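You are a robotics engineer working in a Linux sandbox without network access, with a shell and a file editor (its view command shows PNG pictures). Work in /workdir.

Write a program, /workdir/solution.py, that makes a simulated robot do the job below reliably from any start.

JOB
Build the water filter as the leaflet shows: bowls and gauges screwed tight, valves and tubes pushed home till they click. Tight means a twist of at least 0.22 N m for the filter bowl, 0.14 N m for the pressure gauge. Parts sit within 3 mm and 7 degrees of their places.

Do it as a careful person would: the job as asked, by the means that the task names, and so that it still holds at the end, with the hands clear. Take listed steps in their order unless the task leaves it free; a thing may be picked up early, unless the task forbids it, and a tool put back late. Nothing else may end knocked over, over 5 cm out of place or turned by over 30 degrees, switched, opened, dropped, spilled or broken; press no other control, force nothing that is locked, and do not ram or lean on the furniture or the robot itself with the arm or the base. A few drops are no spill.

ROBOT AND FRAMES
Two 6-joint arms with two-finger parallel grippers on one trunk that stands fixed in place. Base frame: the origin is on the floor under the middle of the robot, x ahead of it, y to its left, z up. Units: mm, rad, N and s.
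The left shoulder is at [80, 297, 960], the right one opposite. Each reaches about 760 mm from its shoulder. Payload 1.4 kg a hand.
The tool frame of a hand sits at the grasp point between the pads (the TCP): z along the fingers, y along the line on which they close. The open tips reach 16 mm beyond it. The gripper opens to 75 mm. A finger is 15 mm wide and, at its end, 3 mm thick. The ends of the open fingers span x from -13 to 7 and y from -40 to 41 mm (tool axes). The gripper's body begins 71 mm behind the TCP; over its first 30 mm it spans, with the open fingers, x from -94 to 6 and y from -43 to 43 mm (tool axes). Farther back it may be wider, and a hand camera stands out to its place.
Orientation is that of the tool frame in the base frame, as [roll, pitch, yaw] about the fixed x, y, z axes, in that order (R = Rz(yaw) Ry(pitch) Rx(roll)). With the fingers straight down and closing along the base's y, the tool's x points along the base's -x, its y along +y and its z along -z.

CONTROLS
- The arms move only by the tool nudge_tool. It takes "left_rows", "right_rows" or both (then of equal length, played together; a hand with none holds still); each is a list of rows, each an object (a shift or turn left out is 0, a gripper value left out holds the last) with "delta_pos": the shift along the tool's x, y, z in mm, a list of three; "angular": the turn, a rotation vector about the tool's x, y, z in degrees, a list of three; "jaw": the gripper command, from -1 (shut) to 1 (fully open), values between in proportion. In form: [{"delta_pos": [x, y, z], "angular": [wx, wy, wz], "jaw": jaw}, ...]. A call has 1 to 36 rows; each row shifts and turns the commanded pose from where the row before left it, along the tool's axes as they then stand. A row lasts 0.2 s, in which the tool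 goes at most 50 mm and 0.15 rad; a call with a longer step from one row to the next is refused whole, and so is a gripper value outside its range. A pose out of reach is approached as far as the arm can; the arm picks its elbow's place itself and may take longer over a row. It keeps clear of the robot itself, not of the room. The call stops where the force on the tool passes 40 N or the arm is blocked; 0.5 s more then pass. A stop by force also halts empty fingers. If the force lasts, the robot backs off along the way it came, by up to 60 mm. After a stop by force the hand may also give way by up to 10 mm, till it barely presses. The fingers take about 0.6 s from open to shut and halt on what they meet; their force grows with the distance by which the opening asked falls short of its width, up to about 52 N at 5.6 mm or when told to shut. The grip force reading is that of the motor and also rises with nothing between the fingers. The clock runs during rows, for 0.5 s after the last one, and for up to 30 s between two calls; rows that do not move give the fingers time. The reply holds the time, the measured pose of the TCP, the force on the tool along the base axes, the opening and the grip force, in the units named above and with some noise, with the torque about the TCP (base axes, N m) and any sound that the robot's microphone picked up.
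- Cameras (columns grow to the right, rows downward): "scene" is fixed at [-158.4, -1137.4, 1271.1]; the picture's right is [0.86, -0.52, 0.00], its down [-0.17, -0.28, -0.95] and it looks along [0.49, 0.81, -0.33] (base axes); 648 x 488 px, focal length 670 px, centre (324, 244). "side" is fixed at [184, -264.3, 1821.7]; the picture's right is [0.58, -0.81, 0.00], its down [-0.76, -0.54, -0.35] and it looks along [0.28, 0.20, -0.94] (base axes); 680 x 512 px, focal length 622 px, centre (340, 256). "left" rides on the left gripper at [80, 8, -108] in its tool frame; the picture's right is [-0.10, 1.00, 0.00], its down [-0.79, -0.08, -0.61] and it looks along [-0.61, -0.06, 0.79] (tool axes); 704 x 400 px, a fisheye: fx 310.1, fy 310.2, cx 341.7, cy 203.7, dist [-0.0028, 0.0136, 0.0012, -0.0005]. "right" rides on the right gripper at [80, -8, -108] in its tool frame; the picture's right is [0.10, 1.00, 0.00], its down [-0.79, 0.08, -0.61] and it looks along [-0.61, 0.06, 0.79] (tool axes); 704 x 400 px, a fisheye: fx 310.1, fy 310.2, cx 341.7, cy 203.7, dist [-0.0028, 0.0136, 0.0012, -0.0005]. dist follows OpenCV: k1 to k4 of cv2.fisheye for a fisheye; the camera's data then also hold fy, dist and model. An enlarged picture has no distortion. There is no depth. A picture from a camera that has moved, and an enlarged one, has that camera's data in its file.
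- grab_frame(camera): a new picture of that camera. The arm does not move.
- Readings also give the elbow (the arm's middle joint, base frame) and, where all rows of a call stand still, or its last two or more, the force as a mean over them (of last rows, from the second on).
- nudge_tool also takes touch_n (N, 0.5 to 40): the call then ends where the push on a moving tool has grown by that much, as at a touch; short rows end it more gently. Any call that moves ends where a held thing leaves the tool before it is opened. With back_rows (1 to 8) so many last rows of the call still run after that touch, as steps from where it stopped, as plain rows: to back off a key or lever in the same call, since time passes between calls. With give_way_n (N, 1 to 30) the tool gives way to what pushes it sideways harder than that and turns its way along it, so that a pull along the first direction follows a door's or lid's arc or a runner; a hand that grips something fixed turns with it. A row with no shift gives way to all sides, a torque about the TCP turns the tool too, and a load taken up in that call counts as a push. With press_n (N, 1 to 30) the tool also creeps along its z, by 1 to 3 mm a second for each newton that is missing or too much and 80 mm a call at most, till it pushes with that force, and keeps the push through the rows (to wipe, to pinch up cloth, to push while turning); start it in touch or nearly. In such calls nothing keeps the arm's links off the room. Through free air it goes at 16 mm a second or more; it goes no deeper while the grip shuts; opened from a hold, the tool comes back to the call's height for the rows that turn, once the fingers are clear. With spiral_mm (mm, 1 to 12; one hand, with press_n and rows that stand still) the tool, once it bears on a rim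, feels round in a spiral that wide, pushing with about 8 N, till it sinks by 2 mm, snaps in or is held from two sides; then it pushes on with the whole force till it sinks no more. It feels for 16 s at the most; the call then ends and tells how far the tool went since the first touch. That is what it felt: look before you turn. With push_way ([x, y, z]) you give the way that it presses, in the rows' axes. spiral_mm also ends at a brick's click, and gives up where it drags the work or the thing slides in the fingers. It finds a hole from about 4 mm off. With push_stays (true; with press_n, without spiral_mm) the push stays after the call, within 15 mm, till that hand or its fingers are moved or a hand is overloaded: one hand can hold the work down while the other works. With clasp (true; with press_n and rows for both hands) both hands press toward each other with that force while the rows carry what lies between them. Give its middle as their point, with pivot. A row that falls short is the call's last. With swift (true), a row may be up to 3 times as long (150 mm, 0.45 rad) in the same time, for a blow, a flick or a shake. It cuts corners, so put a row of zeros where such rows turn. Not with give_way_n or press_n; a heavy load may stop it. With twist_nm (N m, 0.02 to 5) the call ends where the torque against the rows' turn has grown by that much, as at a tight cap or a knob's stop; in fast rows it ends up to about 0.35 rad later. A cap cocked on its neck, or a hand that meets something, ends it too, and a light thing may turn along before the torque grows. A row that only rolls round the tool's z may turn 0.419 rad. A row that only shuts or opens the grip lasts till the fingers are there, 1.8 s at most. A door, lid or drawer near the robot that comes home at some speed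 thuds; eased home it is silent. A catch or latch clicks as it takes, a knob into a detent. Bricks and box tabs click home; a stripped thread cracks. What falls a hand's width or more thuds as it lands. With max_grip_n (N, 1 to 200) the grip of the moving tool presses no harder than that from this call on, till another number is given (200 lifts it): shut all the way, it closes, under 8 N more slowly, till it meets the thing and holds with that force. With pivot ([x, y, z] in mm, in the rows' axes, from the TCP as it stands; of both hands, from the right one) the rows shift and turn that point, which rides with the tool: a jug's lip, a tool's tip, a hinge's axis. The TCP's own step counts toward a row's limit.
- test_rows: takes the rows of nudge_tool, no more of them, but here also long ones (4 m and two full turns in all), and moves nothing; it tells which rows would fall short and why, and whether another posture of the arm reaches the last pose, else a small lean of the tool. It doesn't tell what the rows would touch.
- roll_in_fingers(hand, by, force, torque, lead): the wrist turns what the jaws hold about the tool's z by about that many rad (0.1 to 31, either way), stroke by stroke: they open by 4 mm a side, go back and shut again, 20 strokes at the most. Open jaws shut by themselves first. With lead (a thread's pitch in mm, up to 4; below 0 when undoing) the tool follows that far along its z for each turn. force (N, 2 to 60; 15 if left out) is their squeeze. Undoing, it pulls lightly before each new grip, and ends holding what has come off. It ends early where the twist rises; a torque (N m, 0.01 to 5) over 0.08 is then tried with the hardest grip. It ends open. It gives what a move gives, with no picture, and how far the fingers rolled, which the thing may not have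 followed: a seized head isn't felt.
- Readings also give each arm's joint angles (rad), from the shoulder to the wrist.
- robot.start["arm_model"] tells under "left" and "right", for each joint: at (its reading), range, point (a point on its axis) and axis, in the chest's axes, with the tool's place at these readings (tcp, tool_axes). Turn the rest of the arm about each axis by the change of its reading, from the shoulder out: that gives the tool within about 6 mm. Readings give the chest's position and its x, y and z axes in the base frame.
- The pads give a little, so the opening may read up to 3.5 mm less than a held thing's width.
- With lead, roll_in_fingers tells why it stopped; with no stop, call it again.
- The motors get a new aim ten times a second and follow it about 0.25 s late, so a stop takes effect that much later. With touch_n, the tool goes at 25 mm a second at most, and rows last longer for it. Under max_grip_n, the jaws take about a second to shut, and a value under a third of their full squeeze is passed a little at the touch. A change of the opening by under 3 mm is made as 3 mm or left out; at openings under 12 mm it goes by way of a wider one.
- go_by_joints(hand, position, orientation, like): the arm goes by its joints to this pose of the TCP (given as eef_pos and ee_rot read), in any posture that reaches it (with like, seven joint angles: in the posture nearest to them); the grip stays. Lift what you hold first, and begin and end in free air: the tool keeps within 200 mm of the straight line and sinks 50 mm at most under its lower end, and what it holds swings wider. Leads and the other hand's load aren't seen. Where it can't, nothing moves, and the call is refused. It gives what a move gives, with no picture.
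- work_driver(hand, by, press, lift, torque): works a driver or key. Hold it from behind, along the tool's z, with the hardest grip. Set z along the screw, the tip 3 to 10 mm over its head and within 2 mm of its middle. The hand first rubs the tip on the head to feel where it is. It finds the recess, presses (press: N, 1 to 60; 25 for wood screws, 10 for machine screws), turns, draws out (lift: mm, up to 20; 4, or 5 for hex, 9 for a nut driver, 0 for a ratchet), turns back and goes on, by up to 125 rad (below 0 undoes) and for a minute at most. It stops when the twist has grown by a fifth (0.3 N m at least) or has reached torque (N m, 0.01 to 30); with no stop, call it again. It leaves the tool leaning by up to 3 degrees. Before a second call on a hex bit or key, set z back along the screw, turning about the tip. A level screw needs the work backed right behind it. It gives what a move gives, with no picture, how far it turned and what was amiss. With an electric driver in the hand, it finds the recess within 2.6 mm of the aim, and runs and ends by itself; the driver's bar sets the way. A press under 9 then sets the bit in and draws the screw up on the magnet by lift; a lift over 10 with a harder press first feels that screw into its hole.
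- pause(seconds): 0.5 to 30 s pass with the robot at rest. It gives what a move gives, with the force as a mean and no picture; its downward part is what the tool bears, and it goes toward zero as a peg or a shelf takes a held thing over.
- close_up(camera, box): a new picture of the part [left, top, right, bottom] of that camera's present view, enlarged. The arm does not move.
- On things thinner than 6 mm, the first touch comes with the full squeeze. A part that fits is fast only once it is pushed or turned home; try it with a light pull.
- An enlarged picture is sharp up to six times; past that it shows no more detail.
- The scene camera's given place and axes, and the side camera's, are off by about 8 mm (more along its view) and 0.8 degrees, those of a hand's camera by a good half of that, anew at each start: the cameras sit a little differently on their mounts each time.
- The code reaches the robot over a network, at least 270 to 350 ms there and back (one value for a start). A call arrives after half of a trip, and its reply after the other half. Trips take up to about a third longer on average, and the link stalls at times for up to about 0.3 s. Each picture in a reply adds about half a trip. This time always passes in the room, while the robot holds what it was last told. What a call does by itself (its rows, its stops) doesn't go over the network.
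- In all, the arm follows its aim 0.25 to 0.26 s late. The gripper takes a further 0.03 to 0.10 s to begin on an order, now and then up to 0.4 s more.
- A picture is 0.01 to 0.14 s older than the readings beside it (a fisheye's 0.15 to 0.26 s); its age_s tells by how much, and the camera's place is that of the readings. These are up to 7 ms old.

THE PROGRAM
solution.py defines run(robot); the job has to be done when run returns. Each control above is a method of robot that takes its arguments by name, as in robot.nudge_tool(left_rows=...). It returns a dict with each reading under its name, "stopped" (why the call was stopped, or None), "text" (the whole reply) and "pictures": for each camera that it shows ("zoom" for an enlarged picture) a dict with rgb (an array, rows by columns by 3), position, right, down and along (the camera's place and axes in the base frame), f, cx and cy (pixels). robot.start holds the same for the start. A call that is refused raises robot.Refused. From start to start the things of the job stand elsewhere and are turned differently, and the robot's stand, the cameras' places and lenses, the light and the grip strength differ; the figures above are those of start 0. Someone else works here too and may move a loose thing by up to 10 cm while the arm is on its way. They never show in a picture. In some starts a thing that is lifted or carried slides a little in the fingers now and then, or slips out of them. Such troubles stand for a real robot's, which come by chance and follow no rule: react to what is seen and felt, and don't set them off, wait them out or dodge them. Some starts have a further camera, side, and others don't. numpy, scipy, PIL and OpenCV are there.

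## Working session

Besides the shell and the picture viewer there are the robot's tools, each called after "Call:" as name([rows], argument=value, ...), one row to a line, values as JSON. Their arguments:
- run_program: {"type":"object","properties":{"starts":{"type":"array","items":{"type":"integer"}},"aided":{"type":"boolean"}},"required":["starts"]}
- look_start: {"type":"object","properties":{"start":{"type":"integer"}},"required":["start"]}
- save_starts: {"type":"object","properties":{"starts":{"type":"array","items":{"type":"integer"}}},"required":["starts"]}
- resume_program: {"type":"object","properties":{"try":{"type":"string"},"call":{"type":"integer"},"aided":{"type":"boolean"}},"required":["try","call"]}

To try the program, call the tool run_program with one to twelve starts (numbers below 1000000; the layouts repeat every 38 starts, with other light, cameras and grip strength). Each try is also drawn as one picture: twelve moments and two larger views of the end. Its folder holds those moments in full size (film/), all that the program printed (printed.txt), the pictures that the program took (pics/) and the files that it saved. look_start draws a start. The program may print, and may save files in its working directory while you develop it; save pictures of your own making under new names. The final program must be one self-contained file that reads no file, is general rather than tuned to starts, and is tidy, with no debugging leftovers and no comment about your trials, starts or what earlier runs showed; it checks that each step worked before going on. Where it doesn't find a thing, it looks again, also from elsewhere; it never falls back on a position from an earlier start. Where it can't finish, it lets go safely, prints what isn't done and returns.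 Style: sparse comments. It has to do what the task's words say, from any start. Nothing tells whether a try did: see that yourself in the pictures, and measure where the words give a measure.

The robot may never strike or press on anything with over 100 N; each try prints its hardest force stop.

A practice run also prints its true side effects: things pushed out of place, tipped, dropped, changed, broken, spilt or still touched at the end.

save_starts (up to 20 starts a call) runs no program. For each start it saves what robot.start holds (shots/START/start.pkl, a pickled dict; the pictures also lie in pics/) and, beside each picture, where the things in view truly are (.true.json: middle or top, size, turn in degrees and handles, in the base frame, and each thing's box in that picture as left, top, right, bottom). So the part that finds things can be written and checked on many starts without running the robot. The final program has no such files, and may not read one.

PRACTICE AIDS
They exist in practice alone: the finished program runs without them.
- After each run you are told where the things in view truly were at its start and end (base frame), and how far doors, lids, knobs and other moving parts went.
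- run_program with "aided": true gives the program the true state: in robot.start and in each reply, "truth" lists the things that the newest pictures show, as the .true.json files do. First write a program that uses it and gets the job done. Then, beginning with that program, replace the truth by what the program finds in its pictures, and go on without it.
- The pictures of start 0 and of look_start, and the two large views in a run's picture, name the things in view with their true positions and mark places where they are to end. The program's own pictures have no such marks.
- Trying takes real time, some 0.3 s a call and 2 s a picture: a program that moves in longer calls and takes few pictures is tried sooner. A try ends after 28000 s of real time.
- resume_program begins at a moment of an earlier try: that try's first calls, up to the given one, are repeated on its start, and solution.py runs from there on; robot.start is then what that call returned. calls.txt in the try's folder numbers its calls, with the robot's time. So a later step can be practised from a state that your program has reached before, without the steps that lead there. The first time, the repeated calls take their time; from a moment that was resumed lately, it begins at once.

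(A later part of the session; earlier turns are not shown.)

```bash
cd /workdir/dev; cat p5_bench.py
```

```text
# ---------------------------------------------------------------- finding things and ways

STANDOFF, SPARE = 48.0, 13.0


def blobs(mask, least):
    _, _, stats, centres = cv2.connectedComponentsWithStats(mask.astype(np.uint8))
    return centres[1:][stats[1:, 4] >= least]


def corners(centre, radius):
    return centre + radius * np.vstack([np.eye(3), -np.eye(3)])


def manifold_guesses(view):
    """Poses of the manifold that three evenly spaced blue spots suggest."""
    spots, guesses = view.on_level(blobs(closeness(view.tint, PAINT['blue']) > 0.45, 6), 56.0)[:40], []
    for a, b in itertools.permutations(spots, 2):
        miss = norm(spots - (a + b) / 2).min()
        if 115 < norm(a - b) < 215 and miss < 8 and a[1] - b[1] > abs(a[0] - b[0]):
            yaw = np.arctan2(b[0] - a[0], a[1] - b[1])
            guesses.append((miss + abs(norm(a - b) - 160) / 6, shift(*(a + b)[:2] / 2) @ rz(yaw) @ shift(-NECKS[1][0])))
    return [T for _, T in sorted(guesses, key=lambda g: g[0])[:8]]


def guesses(view, kind, rests, others, count):
    """The rest poses at which the picture's colours best suit this kind of part."""
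    new = view.unexplained(others)
    maps = {p: cv2.GaussianBlur(closeness(view.tint, PAINT[p]) * new, (0, 0), 2) for p in {probe[-1] for probe in kind.probes}}
    anything = cv2.dilate(np.max(list(maps.values()), 0), np.ones((9, 9)))
    x, y = grid(np.arange(BENCH_X[0] + 10, BENCH_X[1] - 10, 5.0), np.arange(BENCH_Y[0] + 15, BENCH_Y[1] - 10, 5.0))
    poses, scores = [], []
    for rest in rests:
        middle = apply(rest, [0, 0, kind.height / 2])
        p = np.c_[x, y, 0 * x] + middle
        uv = view.pixel(p)
        keep = view.shows(uv, 10) & (norm(p - view.T[:3, 3]) < 650)
        if kind is not GASKET:
            keep &= anything[tuple(np.clip(uv, 0, view.size - 1).astype(int).T[::-1])] > 0.4
        keep[keep] = clearance(p[keep, None], 0, others, -10) > 3
        for yaw in np.arange(0, 360, 360 if abs(rest[2, 2]) > 0.5 else 10) * DEG * keep.any():
            T = rz(yaw) @ rest
            side = unit(np.cross(view.T[:3, 3] - p[keep], T[:3, 2]))
            toward, score = np.cross(T[:3, 2], side), 0
            for *at, ahead, aside, weight, paint in kind.probes:
                uv = view.pixel(p[keep] - middle + apply(T, at) + ahead * toward + aside * side)
                score += weight * view.shows(uv) * maps[paint][tuple(np.clip(uv, 0, view.size - 1).astype(int).T[::-1])]
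            best = np.argsort(-score)[:300]
            poses += list(shift(x[keep][best], y[keep][best]) @ T)
            scores += list(score[best] / sum(max(probe[-2], 0) for probe in kind.probes))
    chosen = []
    for k in np.argsort(scores)[::-1][:3000]:
        if scores[k] < 0.22 or len(chosen) == count:
            break
        here = apply(poses[k], kind.middle)
        if all(norm(apply(T, kind.middle) - here) > 0.6 * kind.radius for T in chosen):
            chosen.append(poses[k])
    return chosen


def looseness(kind, T, mm):
    """How a resting part may be off: mostly along the bench, and turned if that shows."""
    spin = 0.01 if kind.round and abs(T[2, 2]) > 0.7 else min(1.5 * mm, 10)
    return spread([mm, mm, 0.4 + mm / 15], [0.3 + mm / 15, 0.3 + mm / 15, spin])


def alike(kind, T, eye):
    """The rest poses that look much like T from the eye."""
    middle = apply(T, [0, 0, kind.height / 2])
    heading = np.arctan2(T[1, 2], T[0, 2])
    if kind is GASKET:
        return [shift(*(eye + (middle - eye) * (eye[2] - r[2, 3] - 3) / (eye[2] - middle[2]))[:2]) @ r for r in kind.rests]
    if abs(T[2, 2]) > 0.7:
        return [T] if kind.round else [T @ rz(a) for a in HEADINGS[::2]]
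    return [shift(*middle[:2]) @ rz(heading + a) @ rest for rest in kind.rests if abs(rest[2, 2]) < 0.5
            for a in (0, np.pi)[:1 + (kind is BOWL)]]


def weigh(view, body, others, prior, clear=0.5):
    """Fits a body to the picture. Returns how well it is borne out (0 to 1), and the fit."""
    fit = view.fit([body], others, body.centre, prior)
    shown, colour = view.cover(body.at(motion(fit.step, body.centre) @ body.T), others)
    return np.sqrt(fit.share * colour) * min(shown / clear, fit.count / 20, 1) - 0.005 * fit.strain, fit


class Bench:
    """What is known of the bench, and how the arms get about over it."""

    def __init__(self, robot):
        self.robot, self.rng = robot, np.random.default_rng(0)
        self.arms = [Arm(robot, 'left'), Arm(robot, 'right')]
        self.parts = [Part(k) for k in [GASKET] * 3 + [BOWL] * 3 + VALVES + TUBES + CARTRIDGES[::-1] + [GAUGE] * 2]
        self.leaflet = LEAFLET.at(shift(85))
        self.furniture = [MANIFOLD, self.leaflet]
        self.surveyed = False

    def bodies(self, *leave):
        return self.furniture + [p for p in self.parts if p.T is not None and p not in leave]

    def placed(self, kind):
        return [p for p in self.parts if p.kind is kind and p.T is not None]

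    def obstacles(self, arm, *leave):
        other = self.arms[arm is self.arms[0]].frames(self.arms[arm is self.arms[0]].q)
        limbs = [Body([], other[-1], [box((-125, 105), (-65, 65), (-215, 16), 'any')]),
                 Body([], other[2], [Rod(60, 0, FORE + 40, 'any')])]
        return self.bodies(*leave) + limbs + [arm.stand, WALL]

    # ---- ways

    def room(self, arm, q, gap=None):
        unseen = max([p.kind.height for p in self.lost()], default=0.0) if self.surveyed else 130.0
        return clearance(*arm.balls(q, gap, arm.load), self.obstacles(arm), unseen)

    def route(self, arm, goal, gap):
        """Joint waypoints to the goal that keep clear of everything."""
        ends = np.array([arm.q, goal])
        tips, tight = arm.frames(ends)[-1][:, :3, 3], self.room(arm, ends, gap) - 1.5

        def clear(a, b):
            q = np.linspace(a, b, int(abs(b - a).max() / 0.04) + 2)
            need = (tight + 0.2 * norm(arm.frames(q)[-1][:, None, :3, 3] - tips)).min(1)
            return all((self.room(arm, q[k::3], gap) >= np.minimum(need[k::3], 22)).all() for k in range(min(3, len(q))))

        if clear(*ends):
            return [goal]
        for noise in (0.08, 0.25, 0.5):
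            raised = np.c_[ends[:, 0], [[-0.25, 1.35, 1.3, 0, 0]] * 2]
            vias = ends + self.rng.uniform(0.1, 1, (24, 2, 1)) * (raised - ends) * self.rng.uniform(0.3, 1, (24, 2, 6))
            vias = np.clip(vias + self.rng.normal(0, noise, vias.shape), LOW + 0.1, HIGH - 0.1)
            near = [list(itertools.islice((v for v in sorted(vias[:, k], key=lambda v: norm(v - ends[k])) if clear(ends[k], v)), 8))
                    for k in (0, 1)]
            ways = [[a, goal] for a in near[0]] + [[arm.q, b] for b in near[1]] + [[a, b] for a in near[0] for b in near[1]]
            for a, b in sorted(ways, key=lambda w: norm(np.diff([arm.q, *w, goal], axis=0)).sum()):
                if clear(a, b):
                    return [a, b, goal]
        raise Trouble('no free way')

    def travel(self, arm, goal, gap=None):
        """Moves to joint angles; the fingers take the given opening on the way."""
        way = self.route(arm, goal, None if gap is None else max(gap, arm.gap))
        if arm.follow(way, 28.0 if arm.load else 36.0, gap=gap):
            raise Trouble('the arm met something on its way')

    def back_off(self, arm):
        """Takes an empty hand out of a tight place, each time by the roomiest straight way."""
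        arm.relax(min(arm.gap + SPARE * (arm.squeeze > 3), OPEN))
        for _ in range(3):
            if self.room(arm, arm.q[None])[0] > 18:
                return
            back = -arm.T[:3, 2]
            ways = unit(np.vstack([back, Z, back + Z + self.rng.normal(0, 0.8, (40, 3))]))
            q = arm.joints(shift(*np.multiply.outer(ways.T, [6, 14, 26, 40])) @ arm.T)
            worth = self.room(arm, q).mean(1) + 3 * ways @ back + self.rng.normal(0, 0.5, len(ways)) - 99 * (slack(q).min(1) < 0.03)
            arm.follow(list(q[np.argmax(worth)]), 10.0)

    def rest_pose(self, arm):
        return np.array([0.75 * arm.side, -0.3, 1.6, 1.35, 0, 0])

    def use(self, arm):
        """Takes the other arm out of the way."""
        other = self.arms[arm is self.arms[0]]
        if abs(other.q - self.rest_pose(other)).max() > 0.1:
            self.travel(other, self.rest_pose(other))

    def face(self, arm, target, distance, whim=0.3):
        """Moves to a pose from which the camera has a free view of the target; whim makes it vary."""
        self.use(arm)
        n, rand = 500, self.rng.uniform
        out = target - arm.base(arm.x)[:3, 3]
        T = aim(np.arctan2(out[1], out[0]) + rand(-1, 1, n), rand(-0.2, 1.0, n), rand(-1.2, 1.2, n))
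        sight = (T @ arm.mount @ rx(rand(0.2, 0.5, n)))[:, :3, 2]
        eyes = target - sight * distance * rand(0.9, 1.3, (n, 1))
        T[:, :3, 3] = eyes - T[:, :3, :3] @ arm.mount[:3, 3]
        q = arm.joints(T)
        cost = 2 * sight[:, 2] + 0.15 * norm(q - arm.q) + norm(eyes - target) / distance + rand(0, whim, n)
        cost[(slack(q) < 0.15) | (sight[:, 2] > -0.4)] = np.inf
        for k in np.argsort(cost)[:min(60, np.isfinite(cost).sum())]:
            if self.room(arm, q[k:k + 1], OPEN)[0] > 24 and cast(eyes[k], sight[k:k + 1], self.bodies())[0] > norm(eyes[k] - target) - 70:
                return self.travel(arm, q[k])
        raise Trouble('no place to look from')

    # ---- seeing

    def fix(self, arm, view, pivot):
        """Corrects the arm's pose by what the picture shows of the manifold."""
        marks = [MANIFOLD] + [p for p in self.parts if p.fitted and p.kind in [BOWL, *VALVES]]
        others = [b for b in self.bodies() if b not in marks] + arm.own()
        fit = view.fit(marks, others, pivot, 2 * arm.doubt(view, pivot) + spread(1, 0.2))
        if fit.share < 0.45 or fit.count < 25:
            return False
        arm.learn(view, pivot, fit, spread(0.25, 0.08))
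        return True

    def around(self, arm, part, T):
        """What may hide the part or lie behind it; a tube stands in something."""
        foot = [STUMP.at(shift(*T[:2, 3]))] if part.kind in TUBES and T[2, 2] > 0.7 and T[2, 3] > 2 else []
        return self.bodies(part) + arm.own() + foot

    def see(self, arm, view, part, poses, least=0.5, clear=0.4):
        """Takes the best of these poses for the part, if the picture bears it out."""
        fits = []
        for T in poses:
            pivot, noise = apply(T, part.middle), looseness(part.kind, T, part.doubt)
            prior = 2 * arm.doubt(view, pivot) + noise + spread(1.0, 0.5)
            worth, fit = weigh(view, part.at(T), self.around(arm, part, T), prior, clear)
            if worth > least and all(norm(p.centre - pivot - fit.step[:3]) > 10 for p in self.placed(part.kind) if p is not part):
                fits.append((worth * fit.count ** 0.3, fit, T, pivot, noise))
        if fits:
            _, fit, T, pivot, noise = max(fits, key=lambda f: f[0])
            part.T = motion(arm.learn(view, pivot, fit, noise + spread(0.5, 0.5)), pivot) @ T
            part.T = self.right_way(view, part, part.T, self.around(arm, part, T))
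        return bool(fits)

    def vacant(self, p):
        inside = BENCH_X[0] + 5 < p[0] < BENCH_X[1] and abs(p[1]) < BENCH_Y[1] - 10
        return inside and all(body.gap(p) > -2 for body in self.bodies())

    def right_way(self, view, part, T, others):
        """Tells a valve's ends apart by its lever, which reaches farther toward the upper one."""
        if part.sure:
            return T
        ways = [T, T @ shift(z=part.kind.height) @ rx(np.pi)]
        scores = [view.agreement(part.at(way), others)[1] + 4 * (way[2, 1] < -0.3 or way[2, 2] > 0.7) for way in ways]
        part.sure = abs(scores[0] - scores[1]) > 12
        return ways[np.argmax(scores)]

    def first_sight(self, arm):
        """Finds the manifold with this arm's camera, and the camera's colour balance."""
        view = arm.look(corners(np.zeros(3), 400))
        pixels = view.rgb[::4, ::4].reshape(-1, 3)
        bright = pixels[np.argsort(-pixels.min(1))[:len(pixels) // 25]]
        view.recolour(170 / np.median(bright, 0))
        fits = [(view.fit([MANIFOLD.at(T)], [LEAFLET.at(T @ shift(85))] + arm.own(), T[:3, 3], spread(18, 4)), T)
                for T in manifold_guesses(view)]
        fit, T = max(fits, key=lambda f: f[0].count * f[0].share, default=(Fit(), None))
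        if fit.share < 0.5 or fit.count < 40:
            return False
        step, info = between(np.eye(4), motion(fit.step, T[:3, 3]) @ T), inv(spread(4, 1))
        arm.learn(view, np.zeros(3), Fit(step, info=info, pull=info @ step), spread(1, 0.2))
        uv = view.pixel([(-40, y, DECK) for y in range(-120, 121, 8)])
        arm.balance = view.balance * 182 / np.quantile(sample(view.rgb, uv[None])[0], 0.6, 0)
        return True

    def see_fingers(self, arm, view):
        tool = copy.copy(view)
        tool.T, tool.ground = arm.eye(arm.x), 'any'
        H = arm.seeming(arm.eye, tool.T, np.zeros(3), arm.x)[1]
        fit = tool.fit([hand_body(arm.gap).at(np.eye(4))], [], np.zeros(3), 2 * H @ arm.P @ H.T + spread(0.7, 0.2))
        if fit.share > 0.5:
            arm.learn(tool, np.zeros(3), fit, spread(0.8, 1.0), arm.eye)
            view.T = arm.camera(arm.x)
        return fit.share > 0.5

    def calibrate(self, arm):
        self.use(arm)
        for heading, shoulder in [(-0.55, -0.3), (-0.3, -0.45), (-0.85, -0.4), (-0.5, 0.0), (0.0, -0.5)]:
            self.travel(arm, np.array([heading * arm.side, shoulder, 1.35 - shoulder, 1.4, 0, 0]), OPEN)
            if self.first_sight(arm):
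                break
        else:
            raise Trouble('the manifold is not to be seen')
        fixes = fingers = 0
        for _ in range(14):
            with contextlib.suppress(Trouble):
                self.face(arm, np.array([0, self.rng.uniform(-60, 60), 30]), 300, 3.0)
            view = arm.look(np.vstack([corners(np.zeros(3), 130), corners(arm.T[:3, 3], 45)]))
            fingers += self.see_fingers(arm, view)
            fixes += self.fix(arm, view, np.zeros(3))
            if fixes >= 6 and fingers >= 2:
                break
        if fixes < 4:
            raise Trouble('the manifold is not seen well enough')
        self.see_leaflet(arm, arm.look(np.array([(60, -260, 0), (60, 260, 0), (170, 0, 130)])))

    def search(self, arm, view, least, thorough):
        """Looks for the lost parts in a wide picture, and makes sure of each in an enlarged one."""
        eye = view.T[:3, 3]
        for kind in dict.fromkeys(p.kind for p in self.lost()):
            missing, found = [p for p in self.lost() if p.kind is kind], []
            usual = [r for r in kind.rests if any(abs(r[2, 2] - p.home[2, 2]) < 0.5 for p in missing)]
            for guess in guesses(view, kind, kind.rests if thorough else usual, self.bodies() + arm.own(), len(missing) + 2):
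                for T in alike(kind, guess, eye) if kind is BOWL else [guess]:
                    pivot = apply(T, kind.middle)
                    prior = arm.doubt(view, pivot) + looseness(kind, T, 7)
                    worth, fit = weigh(view, kind.at(T), self.around(arm, missing[0], T), prior, least + 0.2)
                    odd = 0.12 * all(abs(T[2, 2] - r[2, 2]) > 0.5 for r in usual)
                    found.append((worth - odd, least + odd, motion(fit.step * [1, 1, 0, 0, 0, 1], pivot) @ T))
            for worth, needed, T in sorted(found, key=lambda f: -f[0]):
                if missing and worth > least - 0.1 and self.vacant(apply(T, kind.middle)):
                    missing[0].doubt, missing[0].sure = 5.0, kind.round
                    closer = arm.look(corners(apply(T, kind.middle), 1.2 * kind.radius + 15))
                    if self.see(arm, closer, missing[0], alike(kind, T, eye), needed, least + 0.2):
                        missing.pop(0)

    def review(self, arm, view):
        """Forgets loose parts that should show plainly in the picture and do not."""
        for part in self.parts:
            if part.T is not None and not part.fitted and norm(part.centre - view.T[:3, 3]) < 420:
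                others = self.around(arm, part, part.T)
                if view.cover(part, others)[0] > 0.8:
                    prior = 2 * arm.doubt(view, part.centre) + looseness(part.kind, part.T, 5)
                    if weigh(view, part, others, prior)[0] < 0.3:
                        part.home, part.T = part.T, None

    def lost(self):
        return [p for p in self.parts if p.T is None and not any(arm.load and arm.load[0] is p for arm in self.arms)]

    def survey(self):
        """Looks over the bench until every part is found."""
        places = np.array([(x, y * s, 20) for s in (1, -1) for x, y in ((-120, 110), (-130, 380), (110, 390))], float)
        if self.surveyed and self.lost():
            near = self.lost()[0].home[:3, 3]
            places = np.vstack([[*near[:2], 20], places[np.argsort(norm(places - near))]])
        for turn, place in itertools.product(range(4), places):
            if not self.lost():
                break
            arm = self.arms[int(place[1] < 0)]
            with contextlib.suppress(Trouble):
                self.face(arm, place, 360 - 30 * turn, 0.3 + turn)
                view = arm.look(corners(place, 220))
                self.review(arm, view)
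                self.search(arm, view, max(0.62 - 0.05 * turn, 0.5), turn > 0)

    def find_furniture(self):
        """Places the rack under the gaskets and the holder round the tubes."""
        for body, kinds, across in ((RACK, [GASKET], 90), (HOLDER, TUBES, 0)):
            spots = [p.T[:3, 3] for p in self.parts if p.kind in kinds and p.T is not None and p.T[2, 3] > 2]
            if len(spots) > 1:
                a, b = max(itertools.combinations(spots, 2), key=lambda ends: norm(ends[0] - ends[1]))
                self.furniture.append(body.at(shift(*(a + b)[:2] / 2) @ rz(np.arctan2(b[1] - a[1], b[0] - a[0]) + across * DEG)))

    def see_leaflet(self, arm, view):
        pivot = self.leaflet.T[:3, 3]
        fit = view.fit([self.leaflet], [MANIFOLD] + arm.own(), pivot, spread([6, 20, 0.3], [0.1, 0.1, 2]))
        if fit.share > 0.5 and fit.count > 25:
            self.leaflet.T = motion(fit.step * [1, 1, 0, 0, 0, 1], pivot) @ self.leaflet.T
```

```bash
cd /workdir/dev; cat p3_things.py p6_plan.py
```

```text
# ---------------------------------------------------------------- the things, in the manifold's frame (z = 0 on the bench)

DECK, NECK_TOP, NOZZLE_TOP, STUB_TOP, STUD_TOP = 30.0, 49.4, 64.5, 49.7, 40.8
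NECKS = [(8.5, 80), (8.5, 0), (8.5, -80)]
STUDS = [(29.2, 148), (29.2, -148)]
STUBS = [(-32.7, 148), (-32.7, -148)]

MANIFOLD = Body([box((-55, 55), (-175, 175), (4, DECK), 'white', 0), box((-57.3, 57.3), (-179.5, 179.5), (1, 4), 'steel')]
                + [box((-12, 12), (y, y * 203 / 175), (0, 7), 'steel', 0) for y in (175, -175)]
                + [Rod(20.7, DECK, NECK_TOP, 'white', p) for p in NECKS]
                + [Rod(5.6, NECK_TOP, NOZZLE_TOP - 1.2, 'blue', p) for p in NECKS]
                + [Rod(6.08, DECK, STUB_TOP, 'copper', p) for p in STUBS]
                + [Rod(4.86, DECK, STUD_TOP - 2, 'brass', p) for p in STUDS], np.eye(4))
LEAFLET = Body([Block([(x, y, z) for y in (-210, 210) for x, z in ((0, 0), (150, 261), (152, 260), (3, 0))], 'white')], None,
               [Block([(x, y, z) for y in (-214, 214) for x, z in ((-4, 0), (148, 265), (205, 265), (205, 0))], 'white')])
WALL = Body([], np.eye(4), [box((BENCH_X[1], 400), (-900, 900), (0, 900), 'any')])
STAND = [box((-150, 40), (-100, 100), (700, 1400), 'any'), box((-150, 190), (-470, 470), (600, 850), 'any'),
         *(Rod(55, 850, 1000, 'any', (60, y)) for y in (300, -300))]
RACK = Body([box((-21, 21), (-124, 124), (0, 5), 'wood', 0)]
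            + [box((7 * s, 14.5 * s), (-124, 124), (4, 12), 'wood', 0) for s in (1, -1)])
STUMP = Body([Rod(17, 0, 20, 'wood', seen=0)])
HOLDER = Body([box((-50, 50), (-17, 17), (0, 20), 'wood', 0)])


HEADINGS = np.arange(24) * 15 * DEG


class Kind(Body):
    """A sort of part, standing on its z = 0 end.

    rests: poses in which it can be found, the usual one first; probes: (x, y, z, toward the eye, sideways, weight, paint) to spot it by;
    grips: (height, width, tilts in degrees, how far the grasp point stays short of the axis).
    """

    def __init__(self, name, solids, hull, rests, probes, grips, force=200.0, round=True):
        super().__init__(solids, None, hull)
        self.name, self.rests, self.probes, self.force, self.round = name, rests, probes, force, round
        self.height = max(s.z1 for s in self.hull if isinstance(s, Rod))
        grips = np.array([(h, w, t * DEG, b) for h, w, tilts, b in grips for t in tilts])
        self.levels, self.widths, self.tilts, short = grips.T
        self.grasps = shift(z=self.levels[:, None]) @ aim(HEADINGS, self.tilts[:, None]) @ shift(z=-short[:, None])


def lying(radius, height, roll=0.0):
    return shift(z=radius) @ ry(90 * DEG) @ rz(roll * DEG) @ shift(z=-height / 2)


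def disc(r, z, paint, weight=1.0):
    return [(r * np.cos(a), r * np.sin(a), z, 0, 0, weight, paint) for a in np.arange(6) * 60 * DEG]


def flank(r, heights, paint):
    return [(0, 0, z, *probe, paint) for z in heights for probe in ((r, 0, 1), (0, r + 7, -0.4), (0, -r - 7, -0.4))]


def cartridge(name, paint):
    solids = [Rod(17.5, 0, 5.5, 'grey'), Rod(17.5, 5.5, 80, paint), Rod(17.5, 80, 85, 'grey'), Rod(8.75, 84, 85.1, paint)]
    return Kind(name, solids, [Rod(17.5, 0, 85, paint)], [shift(), lying(17.5, 85)],
                flank(17.5, (15, 30, 45, 60, 72), paint) + disc(13, 85, 'grey'),
                [(68, 35, range(-60, 91, 10), 2), (55, 35, range(-90, 91, 15), 2)])


def valve(name, paint):
    solids = [Rod(13, 0, 18, paint), Rod(13, 18, 30, 'nut'), Rod(13, 30, 48, paint),
              box((-20.2, -17), (-3.4, 3.4), (12.2, 37.8), paint)]
    return Kind(name, solids, [Rod(13, 0, 48, paint), box((-20.5, -12), (-3.6, 3.6), (12, 38), paint)],
                [lying(13, 48, -120), lying(13, 48, 120), shift()], flank(13, (5, 13, 35, 43), paint) + flank(13, [24], 'nut'),
                [(38, 26, range(-60, 71, 10), 5), (42, 26, [*range(-60, 71, 5), -90, 90], 11), (8, 26, range(110, 251, 20), 11)], round=False)


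def tube(name, paint):
    return Kind(name, [Rod(6.3, 0, 75, paint)], None, [shift(z=4), lying(6.3, 75)], flank(6.3, (28, 40, 52, 64, 72), paint),
                [(62, 12.5, range(-60, 91, 10), 3), (62, 12.5, range(-70, 91, 20), 11)])


GASKET = Kind('gasket', [Rod(28, 0, 6, 'rubber', bore=21.9)], None, [shift(z=12), shift()], disc(25, 6, 'rubber') + disc(11, 6, 'rubber', -0.7),
              [(3, 56, range(0, 51, 5), 10), (11, 56, range(10, 51, 10), 8)], force=6.0)
CARTRIDGES = [cartridge('sediment cartridge', 'paper'), cartridge('carbon cartridge', 'dark'),
              cartridge('polishing cartridge', 'green')]
BOWL = Kind('bowl', [Rod(28, 0, 15.7, 'blue', bore=22.2), Rod(24, 15.7, 103.5, 'glass', seen=0), Rod(25.9, 103.5, 107.8, 'blue'),
                     Rod(16.9, 107.8, 127, 'blue')],
            [Rod(28, 0, 15.7, 'blue'), Rod(26, 15.7, 108.5, 'blue'), Rod(17, 108.5, 127, 'blue')], [lying(27, 127), shift()],
            flank(28, (4, 12), 'blue') + flank(17, (114, 123), 'blue') + flank(22, (40, 60, 80), 'glass'),
            [(124, 34, range(-90, 91, 10), 8), (88, 52, range(-100, 101, 10), 3), (64, 52, range(-150, 151, 15), 11),
             (8, 56, range(100, 261, 10), 8)])
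GAUGE = Kind('gauge', [Rod(12.2, 0, 14, 'nut'), Rod(18.5, 14, 33.9, 'case', seen=9), Rod(20, 15.5, 32.5, 'case', seen=9),
                       Rod(17.72, 33.95, 34, 'white')], [Rod(13, 0, 14, 'nut'), Rod(20, 14, 34, 'case')],
             [shift(), lying(20, 34), shift(z=34) @ rx(np.pi)],
             disc(9, 34, 'white') + disc(27, 34, 'white', -0.7) + flank(12, (3, 7, 11), 'nut'),
             [(26, 40, range(-50, 66, 5), 8), (23, 40, range(75, 301, 15), 8)])
VALVES = [valve('inlet valve', 'red'), valve('outlet valve', 'azure')]
TUBES = [tube('inlet tube', 'red'), tube('outlet tube', 'azure')]


class Part(Body):
    """One loose part; T is None while its place is not known; home is how it last rested, taken and gripped how it lay in the hand."""

    def __init__(self, kind):
        super().__init__(kind.solids, None, kind.hull)
        self.kind, self.home, self.taken, self.gripped = kind, kind.rests[0], None, None
        self.doubt, self.sure, self.fast, self.fitted = 0.0, kind.round, False, False


# ---------------------------------------------------------------- the hand

# z, back edge x, inner and outer y beyond the half opening
FINGER = np.array([(16, -5.8, 0, 2.6), (-10.5, -25.8, 0, 7.2), (-55, -72, 4.7, 25.5)])
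FRONT = 6.5


@functools.lru_cache(8)
def hand_body(gap):
    def section(z, back, inner, outer):
        return [(FRONT, inner, z), (FRONT, outer, z), (back, inner, z), (back, inner + 2, z)]
    fingers = [Block((np.array(section(*a) + section(*b)) + Y * gap / 2) * [1, s, 1], 'dark')
               for s in (1, -1) for a, b in zip(FINGER, FINGER[1:])]
    return Body(fingers + [box((-94, 6), (-55, 55), (-100, -56), 'dark', 0)])


@functools.lru_cache(32)
def hand_balls(gap, side):
    """Balls (x, y, z, radius) in the tool frame that cover the hand and its camera."""
    balls = []
    for z in (16, 10, 3, -4, -10.5, -22, -33, -44, -55):
        back, inner, outer = (np.interp(-z, -FINGER[:, 0], FINGER[:, k]) for k in (1, 2, 3))
        for u in np.linspace(0, 1, min(int((FRONT - back) / 8) + 2, 5)):
            for y in (inner, outer + u * (inner + 2 - outer))[:1 if u == 1 else 2]:
                balls += [(FRONT + u * (back - FRONT), s * (gap / 2 + y), z, 0) for s in (1, -1)]
    balls += [(x, s * (gap / 2 + 25), z, 1) for x in np.linspace(-95, FRONT, 9) for z in (-56, -68) for s in (1, -1)]
    balls += [(x, y, -74, 18) for x in (-79, -56, -32, -9) for y in (-36, -12, 12, 36)]
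    balls += [(-44, 0, z, 42) for z in (-105, -135, -165)] + [(-85, 0, -166, 36)]
    return np.array(balls + [(80, 8 * side, -108, 21), (88, 8 * side, -119, 21), (45, 0, -108, 14), (15, 0, -105, 18)])


@functools.cache
def part_balls(kind):
    """Points on a part's hull."""
    rings = [(s.r * np.cos(a), s.r * np.sin(a), z, 0) for s in kind.hull if isinstance(s, Rod)
             for z in np.linspace(s.z0, s.z1, int((s.z1 - s.z0) / 25) + 2) for a in np.arange(8) * 45 * DEG]
    return np.array(rings + [(*c, 0) for s in kind.hull if isinstance(s, Block) for c in s.corners])


def clearance(centres, radii, bodies, floor=0.0, far=25.0):
    """For each row of ball centres, the least distance to the bodies and the floor (at most far)."""
    points, size = centres.reshape(-1, 3), np.broadcast_to(radii, centres.shape[:-1]).ravel()
    gap = np.minimum(points[:, 2] - floor - size, far)
    square, largest = np.einsum('ij,ij->i', points, points), size.max(initial=0)
    for body in bodies:
        c = body.centre
        near = np.flatnonzero(square - 2 * points @ c + c @ c < (body.radius + far + largest) ** 2)
        if len(near):
            gap[near] = np.minimum(gap[near], body.gap(points[near]) - size[near])
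    return gap.reshape(centres.shape[:-1]).min(-1)


# ---------------------------------------------------------------- choosing grasps

Move = collections.namedtuple('Move', 'cost arm grip heading goal last')


class Seat:
    """Where a part is to end, and heights above that: where it enters its fitting, up to where it then
    slides freely, where it is brought in, and where it is let go."""

    def __init__(self, kind, at, z, entry, free, lift, drop=0.0):
        self.kind, self.T, self.begun, self.part, self.strokes = kind, shift(*at, z), None, None, []
        self.entry, self.free, self.lift, self.drop = entry, free, lift, drop

    @property
    def turns(self):
        return self.strokes[-1][0] if self.strokes else 0.0


def steps():
    """The leaflet's steps, in order."""
    return [[Seat(GASKET, p, DECK, 19.4, 12, 45, drop=9) for p in NECKS],
            [Seat(k, p, NECK_TOP, 15.1, 0, 30) for k, p in zip(CARTRIDGES, NECKS)],
            [Seat(BOWL, p, DECK + 6, 13.4, 8.7, 112, drop=8) for p in NECKS],
            [Seat(GAUGE, p, DECK, 10.8, 5, 26) for p in STUDS],
            [Seat(k, p, DECK + 4, 15.7, 1, 35) for k, p in zip(VALVES, STUBS)],
            [Seat(k, p, DECK + 34, 18, 2, 48) for k, p in zip(TUBES, STUBS)]]


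def penalty(margin, least, poor, good):
    """What a small margin costs: little down to a poor one, then steeply more."""
    want = np.maximum((good - margin) / (good - poor), 0)
    return np.where(margin > least, 3 * want ** 2 + 25 * np.maximum(want - 1, 0), np.inf)


@functools.cache
def possible(kind):
    """Which grasps leave the hand clear of the part itself."""
    free = np.zeros(kind.grasps.shape[:2], bool)
    for k, width in enumerate(kind.widths):
        poses = [(kind.grasps[k], width + 1, 0.2), (kind.grasps[k] @ shift(z=-15), width + SPARE, 1)]
        free[k] = np.all([clearance(apply(T, hand_balls(gap, 0)[:, :3]), hand_balls(gap, 0)[:, 3], [kind.at(np.eye(4))], -1e3) > least
                          for T, gap, least in poses], 0)
    return free


class Planner:
    """Finds the way of a part to its seat, by up to two rests on the bench."""

    def __init__(self, bench, part):
        self.bench, self.part, self.kind = bench, part, part.kind
        steep = np.minimum(abs(self.kind.tilts), abs(np.pi - self.kind.tilts))
        self.each = (1 + 0.3 * steep ** 2 + 8 * (self.kind.levels > self.kind.height))[:, None]

    def over_bench(self, T):
        free, up = possible(self.kind).copy(), (T @ self.kind.grasps)[..., 2, :]
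        for width in np.unique(self.kind.widths):
            balls, some = hand_balls(width + SPARE, 0), self.kind.widths == width
            free[some] &= (up[some] @ np.c_[balls[:, :3], np.ones(len(balls))].T - balls[:, 3]).min(-1) > 0.5
        return free

    def reach(self, T, allowed, lift=30.0):
        """Cost of each hand, grip and heading for the part at T, by the joints alone."""
        cost, tools = np.full((2, *allowed.shape), np.inf), T @ self.kind.grasps[allowed]
        for side, arm in enumerate(self.bench.arms):
            margin = slack(arm.joints(tools))
            some = margin > 0.03
            for way in (shift(z=lift) @ tools[some], tools[some] @ shift(z=-STANDOFF)):
                margin[some] = np.minimum(margin[some], slack(arm.joints(way)) + 0.02)
            snagged = sum((norm(tools[:, :3, 3] - S[:3, 3]) < 70) & (np.sum(tools[:, :3, :3] * S[:3, :3], (1, 2)) > 2.85) for S in arm.snags)
            cost[side][allowed] = penalty(margin, 0.03, 0.1, 0.45) + 3 * snagged
        return cost

    def crowding(self, T, cost, ways, weight=1.0):
        """Adds the cost of what stands near the hand at T and after these moves (up, back)."""
        for side, arm in enumerate(self.bench.arms):
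            bodies = self.bench.bodies(self.part) + [WALL, arm.stand]
            for width in np.unique(self.kind.widths):
                some = np.isfinite(cost[side]) & (self.kind.widths == width)[:, None]
                if some.any():
                    tools = T @ self.kind.grasps[some]
                    room = [clearance(*arm.balls(arm.joints(shift(z=up) @ tools @ shift(z=-back)), width + (SPARE if up == 0 else 0)),
                                      bodies, -4, 12) for up, back in ways]
                    cost[side][some] += weight * penalty(np.min(room, 0), -1.5, 1.5, 10)
        return cost

    def handling(self, T, lift=30.0):
        ways = [(0, 0), (0, STANDOFF / 2), (0, STANDOFF), (lift / 2, 0), (lift, 0)]
        return self.crowding(T, self.reach(T, self.over_bench(T), lift), ways)

    def finishing(self, seat):
        cost = self.handling(shift(z=seat.drop) @ seat.T, seat.lift - seat.drop) + 1.5 * self.each
        tilts = self.kind.tilts[:, None]
        # a push should be straight, and a ring seen edge-on is hard to place
        return cost + (self.kind in VALVES + TUBES) * 3 * tilts ** 2 + (self.kind is GASKET) * 40 * np.maximum(tilts - 0.45, 0)

    def wrench(self, T):
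        """The arm, the first grasp and the clockwise angle of the strokes that best screw the part at T."""
        allowed, ways = self.over_bench(T) & (self.kind.widths == self.kind.widths.min())[:, None], [(0, 0), (0, STANDOFF / 2), (0, STANDOFF)]
        cost = [self.crowding(S, self.reach(S, allowed, 0.0), ways, 6.0) for S in T @ rz(np.array([0, 5, 10]) * DEG)]
        cost, spans = np.stack(cost, -1).reshape(2, -1, 72), np.arange(4, 22)
        worst = np.maximum.accumulate([np.roll(cost, k, -1) for k in range(22)])[spans]
        total = worst + 90 / spans[:, None, None, None] + 2 * self.each
        span, side, grip, heading = best = np.unravel_index(np.argmin(total), total.shape)
        if np.isinf(total[best]):
            raise Trouble('no way to turn it')
        return self.bench.arms[side], rz(5 * heading * DEG) @ self.kind.grasps[grip, 0], 5 * spans[span] * DEG

    def rests(self, lying, step):
        """Free places to put the part down: poses, their rough costs, and the cost of using them."""
        kind, radius = self.kind, self.kind.widths.max() / 2
        x, y = grid(np.arange(BENCH_X[0] + radius + 22, 200, step), np.arange(-480, 481, step + 10))
        ways = [rz(a) @ rest for rest in kind.rests if abs(rest[2, 2]) < 0.5 for a in HEADINGS[::2]] if lying else [shift()]
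        for way in ways:
            allowed = self.over_bench(way) if lying or kind.round else np.repeat(self.over_bench(way).any(1)[:, None], 24, 1)
            axis = np.c_[x, y, 0 * x + 3][:, None] + apply(way, np.outer(np.linspace(0, kind.height, 5), Z)) * [1, 1, 0]
            room = clearance(axis, radius, self.bench.bodies(self.part), -1e3, 60)
            edge = np.minimum(axis[..., 0] - BENCH_X[0], BENCH_Y[1] - abs(axis[..., 1])).min(1)
            for k in np.flatnonzero((room > 16) & (edge > radius + 20)):
                T = shift(x[k], y[k]) @ way
                cost, price = self.reach(T, allowed), 1 + lying + 20 / room[k] + 40 / edge[k] + 8 * (kind in TUBES)
                for j in range(0, 24, 24 if lying or kind.round else 2):
                    yield T @ rz(HEADINGS[j]), np.where(self.over_bench(way) if j == 0 else possible(kind), np.roll(cost, -j, -1), np.inf), price

    def spare(self, arm):
        """Where the held part can be put down as it is held: where it came from, or else at a free place."""
        homes = [] if self.kind in TUBES else [self.part.home]
        others = (T @ rz(a) for lying in (False, True) for T, *_ in sorted(self.rests(lying, 60), key=lambda r: r[2])
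                  for a in HEADINGS[:24 if self.kind.round else 1])
        for T in itertools.chain(homes, others):
            q = arm.joints(shift(z=[0, 30]) @ T @ inv(arm.load[1]))
            if slack(q).min() > 0.03 and clearance(*arm.balls(q), self.bench.obstacles(arm), -4).min() > 0:
                return T
        raise Trouble('no place to put it down')

    def plan(self, seat):
        """The next move, with the cost of all that remain."""
        def least(cost):
            return cost.min(-1, keepdims=True) if self.kind.round else cost

        spins = np.array([0, 7.5 * DEG][:1 + self.kind.round])
        start, end = np.concatenate([self.handling(self.part.T @ rz(a)) for a in spins], -1), self.finishing(seat)
        poses, costs, prices, exact = [seat.T], [end], [0.0], {0}
        for rests, extra in (([], 4.5), (self.rests(False, 40), 11), (self.rests(True, 90), 18), (self.rests(True, 47), np.inf)):
            for T, cost, price in rests:
                if np.isfinite(cost).any():
                    poses.append(T), costs.append(cost.astype(np.float32)), prices.append(price)
            table = np.array([least(c) for c in costs], np.float32)
            for _ in range(80):
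                # onward[n][k]: the least cost from resting at place k, with n more moves at most
                onward = [np.r_[0, [np.inf] * (len(poses) - 1)]]
                leave = [table[0]]
                for _ in range(2):
                    onward.append(np.r_[0, (table[1:] + self.each + leave[-1]).min((1, 2, 3), initial=np.inf) + prices[1:]])
                    leave.append((table + onward[-1][:, None, None, None]).min(0))
                here, way = least(start), []
                for n in (2, 1, 0):
                    total = here + self.each + leave[n]
                    grip = np.unravel_index(np.argmin(total), total.shape)
                    way.append((total[grip], grip, int(np.argmin(table[(slice(None), *grip)] + onward[n]))))
                    here = table[way[-1][2]]
                    if way[-1][2] == 0:
                        break
                rough = {k for *_, k in way} - exact
                if not rough or np.isinf(way[0][0]):
                    break
                for k in rough:
                    costs[k] = self.handling(poses[k])
                    table[k] = least(costs[k])
                exact |= rough
            total, (side, grip, heading), k = way[0]
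            if not rough and total < least(end).min() + extra:
                take, put = (c[side, grip].argmin() if self.kind.round else heading for c in (start, costs[k]))
                take = np.add.outer(spins, HEADINGS).flat[take]
                return Move(total, self.bench.arms[side], grip, take, poses[k] @ rz(HEADINGS[put] - take), k == 0)
        raise Trouble('no way to take it there')
```

```bash
cd /workdir/dev; cat hooks.py; cat build.sh devsol.sh g.sh lg.sh tr.sh
```

```text
import dv, os, time, pickle, functools
from dv import *
class S: out=None; n=0; calls=0; t0=time.time(); sim=0; truth=None; M=None; pic=None; fits=[]; quiet=False; lastview=None; bench=None
def say(*a): print(f'[{S.calls:4d} {time.time()-S.t0:5.0f}s]',*a,flush=True,file=S.out)
def d6(d): return (np.asarray(d)/[1,1,1,DEG,DEG,DEG]).round(1)
S.known=[]; S.active=None; S.troubles=[]; S.cap=12; S.same=5
def watch():
    if S.M is None or S.bench is None: return
    p=S.active; here=None
    if p is not None:
        a=next((a for a in S.bench.arms if a.load and a.load[0] is p),None)
        here=apply(a.T@a.load[1] if a else p.T if p.T is not None else p.home,p.middle)
    for t in S.truth:
        c=np.array(t['centre'])-S.M
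        old=min((k for k in S.known if k[0]==t['name']),key=lambda k:norm(k[1]-c),default=None)
        if old is not None and norm(old[1]-c)>30: old=None
        if here is not None and p.kind.name in t['name'] and norm(c-here)<35:
            S.known=[k for k in S.known if k is not old]; continue
        if old is None: S.known.append([t['name'],c,t['yaw'],t.get('tilt',0)]); continue
        dy=(t['yaw']-old[2]+180)%360-180
        if norm(old[1]-c)>1.9 or abs(dy)>1.5 or abs(t.get('tilt',0)-old[3])>2:
            say('   NUDGED',t['name'],old[1],'by',c-old[1],'yaw',dy,'tilt',t.get('tilt')); old[1:]=c,t['yaw'],t.get('tilt',0)
class Spy:
    def __init__(s,robot):
        S.out=open('log.txt','a'); s.r=robot; s.start=robot.start; s.Refused=robot.Refused; os.makedirs('rec',exist_ok=True); s.took(robot.start)
    def took(s,r):
        if 'truth' in r:
            S.truth=r['truth']
            g=[t['centre'] for t in r['truth'] if 'gasket' in t['name']]
            if S.M is None and len(g)==3: S.M=np.mean(g,0)*[1,1,0]+[150,0,740]
            watch()
    def __getattr__(s,name):
        def call(**kw):
            r=getattr(s.r,name)(**kw); S.calls+=1; s.took(r)
            if r.get('stopped'): say('   STOP',name,str(r['stopped'])[:200])
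            snd=[l for l in r.get('text','').splitlines() if l and not l.startswith(('left','right','time','chest','stop')) and name!='close_up']
            if snd: say('   TEXT',snd,{k:v for k,v in r.items() if not k.startswith(('left','right','time','chest','text','pictures','truth','stopped'))})
            S.last=r
            if name=='close_up': S.pic=r['pictures']['zoom']
            return r
        return call
@(lambda f:(setattr(Arm,'play',(lambda old:lambda *a,**k:f(old,*a,**k))(Arm.play)),f)[1])
def _trace(old,a,path,gap=None,free=True,**k):
    T0=a.T
    try: return old(a,path,gap,free,**k)
    finally:
        T=a.T; G=a.frames(path[-1])[-1]; b=S.bench; who=sys._getframe(2).f_code.co_name
        fr=sys._getframe(2); names=[]
        while fr and len(names)<3:
            if '/p' in fr.f_code.co_filename[-20:]: names.append(fr.f_code.co_name)
            fr=fr.f_back
        room=clearance(*a.balls(a.q[None]),b.bodies(S.active),-10)[0] if b else 0
        with open('trace.txt','a') as f: print(S.calls,a.name[0],'<'.join(names),len(path),'at',T[:3,3].round(1),'moved',d6(between(T0,T)),'short',d6(between(T,G)),rel(a),'room %.1f'%room,'q',a.q.round(2),file=f)
def flush():
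    if S.lastview is None: return
    v,meta=S.lastview; S.lastview=None
    meta['fits']=S.fits; S.fits=[]; meta['T1']=v.T; meta['balance']=v.balance
    pickle.dump(meta,open(f'rec/{meta["n"]:04d}.pkl','wb'))
def hook(cls,name):
    def deco(f):
        old=getattr(cls,name); setattr(cls,name,lambda *a,**k: f(old,*a,**k)); return f
    return deco
@hook(Arm,'look')
def _(old,arm,*a,**k):
    flush(); v=old(arm,*a,**k); p=S.pic
    S.lastview=v,dict(n=S.calls,pic={k:x for k,x in p.items() if k!='rgb'},jpg=cv2.imencode('.jpg',p['rgb'][:,:,::-1],[cv2.IMWRITE_JPEG_QUALITY,96,cv2.IMWRITE_JPEG_SAMPLING_FACTOR,cv2.IMWRITE_JPEG_SAMPLING_FACTOR_444])[1],
        T0=v.T,hand=arm.name,tool=arm.T,gap=arm.gap,truth=S.truth,M=S.M,q=arm.q,x=arm.x,P=arm.P,parts=[(q.kind.name,q.T,q.fitted) for q in S.bench.parts] if S.bench else None)
    return v
@hook(View,'fit')
def _(old,v,bodies,others,pivot,prior,*a,**k):
    F=old(v,bodies,others,pivot,prior,*a,**k)
    P,s,pa,pb=v.edges([b.at(motion(F.step,pivot)@b.T) for b in bodies],others)
    name=next((k.name for k in KINDS if k.solids is bodies[0].solids),'manifold' if bodies[0].solids is MANIFOLD.solids else 'other')
    if len(P):
        off,like,n=v.offsets(P,s,pa,pb,3); S.fits.append((name,F.share,F.count,v.pixel(P).astype(np.float32),(abs(off)<1.3+v.f/1500)&(like>0.35)))
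    if not S.quiet: say(f'      fit {name} share {F.share:.2f} n {F.count} step',d6(F.step),'sd',d6(np.sqrt(np.diag(prior))),f'f {v.f:.0f}')
    return F
KINDS=[GASKET,BOWL,GAUGE,*CARTRIDGES,*VALVES,*TUBES]
def compare(part):
    if S.truth is None or S.M is None or part.T is None: return ''
    c=apply(part.T,[0,0,part.kind.height/2]); ts=[t for t in S.truth if part.kind.name in t['name']]
    if not ts: return 'no truth'
    t=min(ts,key=lambda t:norm(np.array(t['centre'])-S.M-c))
    return f"err {(c-(np.array(t['centre'])-S.M)).round(1)} yaw {np.arctan2(part.T[1,2],part.T[0,2])/DEG:.0f}/{t['yaw']} tilt {np.arccos(np.clip(part.T[2,2],-1,1))/DEG:.1f}/{t['tilt']}"
@hook(Bench,'see')
def _(old,b,arm,view,part,*a,**k):
    r=old(b,arm,view,part,*a,**k); say('   see',part.kind.name,r,(part.centre.round(1),compare(part)) if r else ''); return r
@hook(Bench,'__init__')
def _(old,b,*a): old(b,*a); S.bench=b
@hook(Bench,'route')
def _(old,b,*a):
    t=time.time(); r=old(b,*a)
    if time.time()-t>0.5 or len(r)>1: say('   route',len(r),f'{time.time()-t:.1f}s')
    return r
def state(arm): return ' '.join(f'{n} {(arm.x[s]/([1,1,1,DEG,DEG,DEG] if n in("base","mount") else DEG)).round(2)}' for n,s in dict(base=BASE,off=OFFSET,sag=SAG,lash=LASH,mount=MOUNT).items())
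import io
REG=[*KINDS,*[k.solids for k in KINDS],*[k.hull for k in KINDS],MANIFOLD,LEAFLET.solids,LEAFLET.hull,RACK.solids,HOLDER.solids]
def save(b):
    class P(pickle.Pickler):
        def persistent_id(s,o):
            if isinstance(o,Spy): return -1
            return next((i for i,r in enumerate(REG) if r is o),None) if isinstance(o,(list,Body)) else None
    for a in b.arms: a.reply={k:v for k,v in a.reply.items() if k!='pictures'}
    with open(f'state{S.calls:04d}.pkl','wb') as f: P(f).dump((b,S.calls,S.M))
def restore(path,robot=None):
    class U(pickle.Unpickler):
        def persistent_load(s,i): return robot if i==-1 else REG[i]
    b,S.calls,S.M=U(open(path,'rb')).load(); S.bench=b
    for p in b.parts:
        Body.__init__(p,p.kind.solids,p.T,p.kind.hull)
        if not hasattr(p,'home'): p.home=p.kind.rests[0]
        if not hasattr(p,'fast'): p.fast=False
        if not hasattr(p,'taken'): p.taken=p.gripped
    for a in b.arms:
        if not hasattr(a,'snags'): a.snags=[]
        if not hasattr(a,'skews'): a.skews=[]
        if not hasattr(a,'borne'): a.borne=a.squeeze=0
    for s in sum(getattr(b,'steps',[]),[]):
        if not hasattr(s,'strokes'): s.strokes,s.begun=[],s.part
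    if not hasattr(b,'surveyed'):
        b.surveyed=True; b.steps=steps()
        for a in b.arms: a.clicks=0
        for st in b.steps:
            for s in st: s.part=next((p for p in b.parts if p.fitted and p.kind is s.kind and norm(p.T[:3,3]-s.T[:3,3])<9),None)
    return b

def resume(robot,run):
    spy=Spy(robot); b=restore(run if run.endswith('.pkl') else sorted(glob.glob(f'/workdir/runs/{run}*/state*.pkl'))[-1],spy)
    b.__class__=globals().get('Job',Hands); return b
def rel(arm):
    r=arm.reply; n=arm.name
    return f"F {np.round(r[n+'_contact_force'],1)} M {np.round(r[n+'_torque'],2)} gap {r[n+'_finger_gap']:.1f} grip {r[n+'_grasp_force']:.1f}"
def held(arm):
    p,G=arm.load; T=arm.T@G; q=Part(p.kind); q.T=T
    return f'held at {T[:3,3].round(1)} lean {(T[:2,2]/DEG).round(1)} '+compare(q)
def snap(arm,points):
    v=arm.look(points); return v

@hook(Arm,'grip')
def _(old,arm,*a,**k):
    r=old(arm,*a,**k); say('   grip',rel(arm)); return r
@hook(Arm,'settle')
def _(old,arm,goal,tol=1.0,point=(0,0,0),*a,**k):
    n=S.calls; r=old(arm,goal,tol,point,*a,**k)
    if S.calls>n and not S.quiet: say(f'      settle {S.calls-n} calls tol {tol} left',d6(between(arm.T@shift(*point),goal@shift(*point))))
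    return r
@hook(Hands,'see_held')
def _(old,b,arm,*a,**k):
    r=old(b,arm,*a,**k); say('   see_held',r,held(arm)); return r

def truth_of(b,arm,part):
    if S.truth is None: return ''
    c=part.centre if part.T is not None else apply(arm.T@arm.load[1],part.middle)
    ts=[t for t in S.truth if part.kind.name in t['name']]
    if not ts: return 'no truth'
    t=min(ts,key=lambda t:norm(np.array(t['centre'])-S.M-c)); return f"TRUE {np.array(t['centre'])-S.M} yaw {t['yaw']} tilt {t['tilt']}"

def old_state(b):
    for a in b.arms: a.x[2]+=1.0
    for p in b.parts:
        if p.T is not None: p.T=shift(z=1.0)@p.T
@hook(Planner,'plan')
def _(old,p,seat):
    t=time.time(); m=old(p,seat); k=p.kind
    say(f'plan {k.name} at {p.part.centre.round()} c{m.cost:.1f} {m.arm.name} h{k.levels[m.grip]:.0f} t{k.tilts[m.grip]/DEG:.0f} {m.heading/DEG:.0f}','seat' if m.last else f'rest {m.goal[:3,3].round()} {m.goal[2,2]:.0f}',f'{time.time()-t:.1f}s'); return m
@hook(Arm,'hop')
def _(old,arm,goal,point,back,**k):
    r=old(arm,goal,point,back,**k)
    if k or getattr(S,'hops',0): say('   peck' if k else '   hop',d6(between(goal@shift(*point),arm.T@shift(*point))),f'el {arm.q[2]:.2f}',rel(arm) if k else '')
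    return r
@hook(Hands,'lower')
def _(old,b,arm,goal,h,*a):
    r=old(b,arm,goal,h,*a); say(f'   lower to {h:.1f} got',(b.held(arm)[:3,3]-goal[:3,3]).round(1),rel(arm)); return r
@hook(Arm,'twist')
def _(old,arm,*a):
    r=old(arm,*a); say(f'   twist {r:.2f}',rel(arm)); return r
@hook(Job,'check')
def _(old,b,arm,seat,part,*a):
    r=old(b,arm,seat,part,*a); q=Part(part.kind); q.T=seat.T
    say('check',part.kind.name,r,None if part.T is None else d6(between(seat.T,part.T)),truth_of(b,arm,q),'want',apply(seat.T,[0,0,part.kind.height/2])); return r
@hook(Job,'fill')
def _(old,b,seat):
    try: return old(b,seat)
    finally: save(b)
def feet(name):
    return [(np.round(np.array(t['centre'][:2])-S.M[:2]).tolist(),t['foot_top_z'][0]-740,t['yaw'],t['tilt']) for t in S.truth if name in t['name'] and t['foot_top_z'][0]>760 and np.hypot(*(np.array(t['centre'][:2])-S.M[:2]))<200]

@hook(Job,'push')
def _(old,b,arm,f):
    r=old(b,arm,f); say('   push',f,'z %.1f'%b.held(arm)[2,3],rel(arm)); return r
@hook(Job,'attempt')
def _(old,b,work,*a):
    def w(*a):
        try: return work(*a)
        except Exception as t: say('TROUBLE',type(t).__name__,t); raise
    r=old(b,w,*a)
    if not r:
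        save(b); S.troubles.append(sum(bool(s.part) for st in b.steps for s in st))
        if len(S.troubles)>=S.cap or S.troubles.count(S.troubles[-1])>=S.same: say('ABORT'); raise Abort()
    return r
@hook(Job,'find_furniture')
def _(old,b):
    old(b); b.surveyed=True; say('surveyed; lost',[p.kind.name for p in b.lost()]); save(b)
@hook(Hands,'put_down')
def _(old,b,arm,T):
    p=arm.load[0]; old(b,arm,T); say('put',p.kind.name,p.centre.round(1)); save(b)
@hook(Job,'enter')
def _(old,b,arm,seat,goal):
    n=S.calls; save(b); old(b,arm,seat,goal); say('entered',seat.kind.name,S.calls-n,'calls')
def carry_on(b):
    try:
        for step in b.steps:
            for _, seat in itertools.product(range(8), step):
                if not seat.part: b.attempt(b.fill, seat)
            if not all(seat.part for seat in step): break
        b.attempt(b.park); say('LEFT',[s.kind.name for st in b.steps for s in st if not s.part])
    except Abort: pass
    finally: flush()
def whole(robot,upto=None):
    S.quiet=True
    if upto: old=dv.steps; dv.steps=lambda: old()[:upto]
    try: dv.run(Spy(robot)); say('LEFT',[s.kind.name for st in S.bench.steps for s in st if not s.part])
    except Abort: pass
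    finally: flush()

@hook(Hands,'take')
def _(old,b,arm,part,*a):
    S.active=part; return old(b,arm,part,*a)

@hook(Planner,'wrench')
def _(old,p,T):
    t=time.time(); a,g,s=old(p,T); say(f'wrench {a.name} z',g[:3,2].round(2),f'span {s/DEG:.0f} {time.time()-t:.1f}s'); return a,g,s

@hook(Job,'choose')
def _(old,b,seat):
    try: r=old(b,seat); S.none=0; return r
    except Trouble:
        S.none=getattr(S,'none',0)+1
        if S.none>=2: say('ABORT'); save(b); raise Abort()
        raise
class Abort(Exception): pass
#!/bin/bash
cat /workdir/dev/p[0-8]*.py > /workdir/solution.py; wc -l /workdir/solution.py
#!/bin/bash
cat > /workdir/solution.py <<'F'
import sys
sys.path.insert(0,'/workdir/dev')
from hooks import *
def run(robot): whole(robot)
F
#!/bin/bash
# g.sh RUN_startS from to [regex] [width]
awk -v a=$2 -v b=$3 '{n=substr($0,2,4)+0} n>=a && n<=b' /workdir/runs/$1/log.txt | grep -v "TEXT \['stops so\|route" | grep -E "${4:-.}" | sed 's/held at//; s/yaw [-0-9./]* //; s/M \[[^]]*\]//; s/array//; s/ *[0-9]*s\]/]/; s/  */ /g; s/; the commanded pose.*//' | cut -c1-${5:-150}
#!/bin/bash
# lg.sh RUN [grep-args]: short log
for d in /workdir/runs/$1*; do echo "== $d"; sed -n '/plan /,$p' $d/log.txt | grep -v "TEXT \['stops so\|   see [a-z ]*True\|route\|fit " | grep -E "${2:-.}" | sed 's/held at//; s/yaw [-0-9./]* //; s/  */ /g' | cut -c1-${3:-150}; done
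#!/bin/bash
awk -v a=$2 -v b=$3 '$1>=a && $1<=b' /workdir/runs/$1/trace.txt | sed 's/  */ /g; s/\[ /[/g; s/ q \[.*//; s/M \[[^]]*\]//' | cut -c1-210
```

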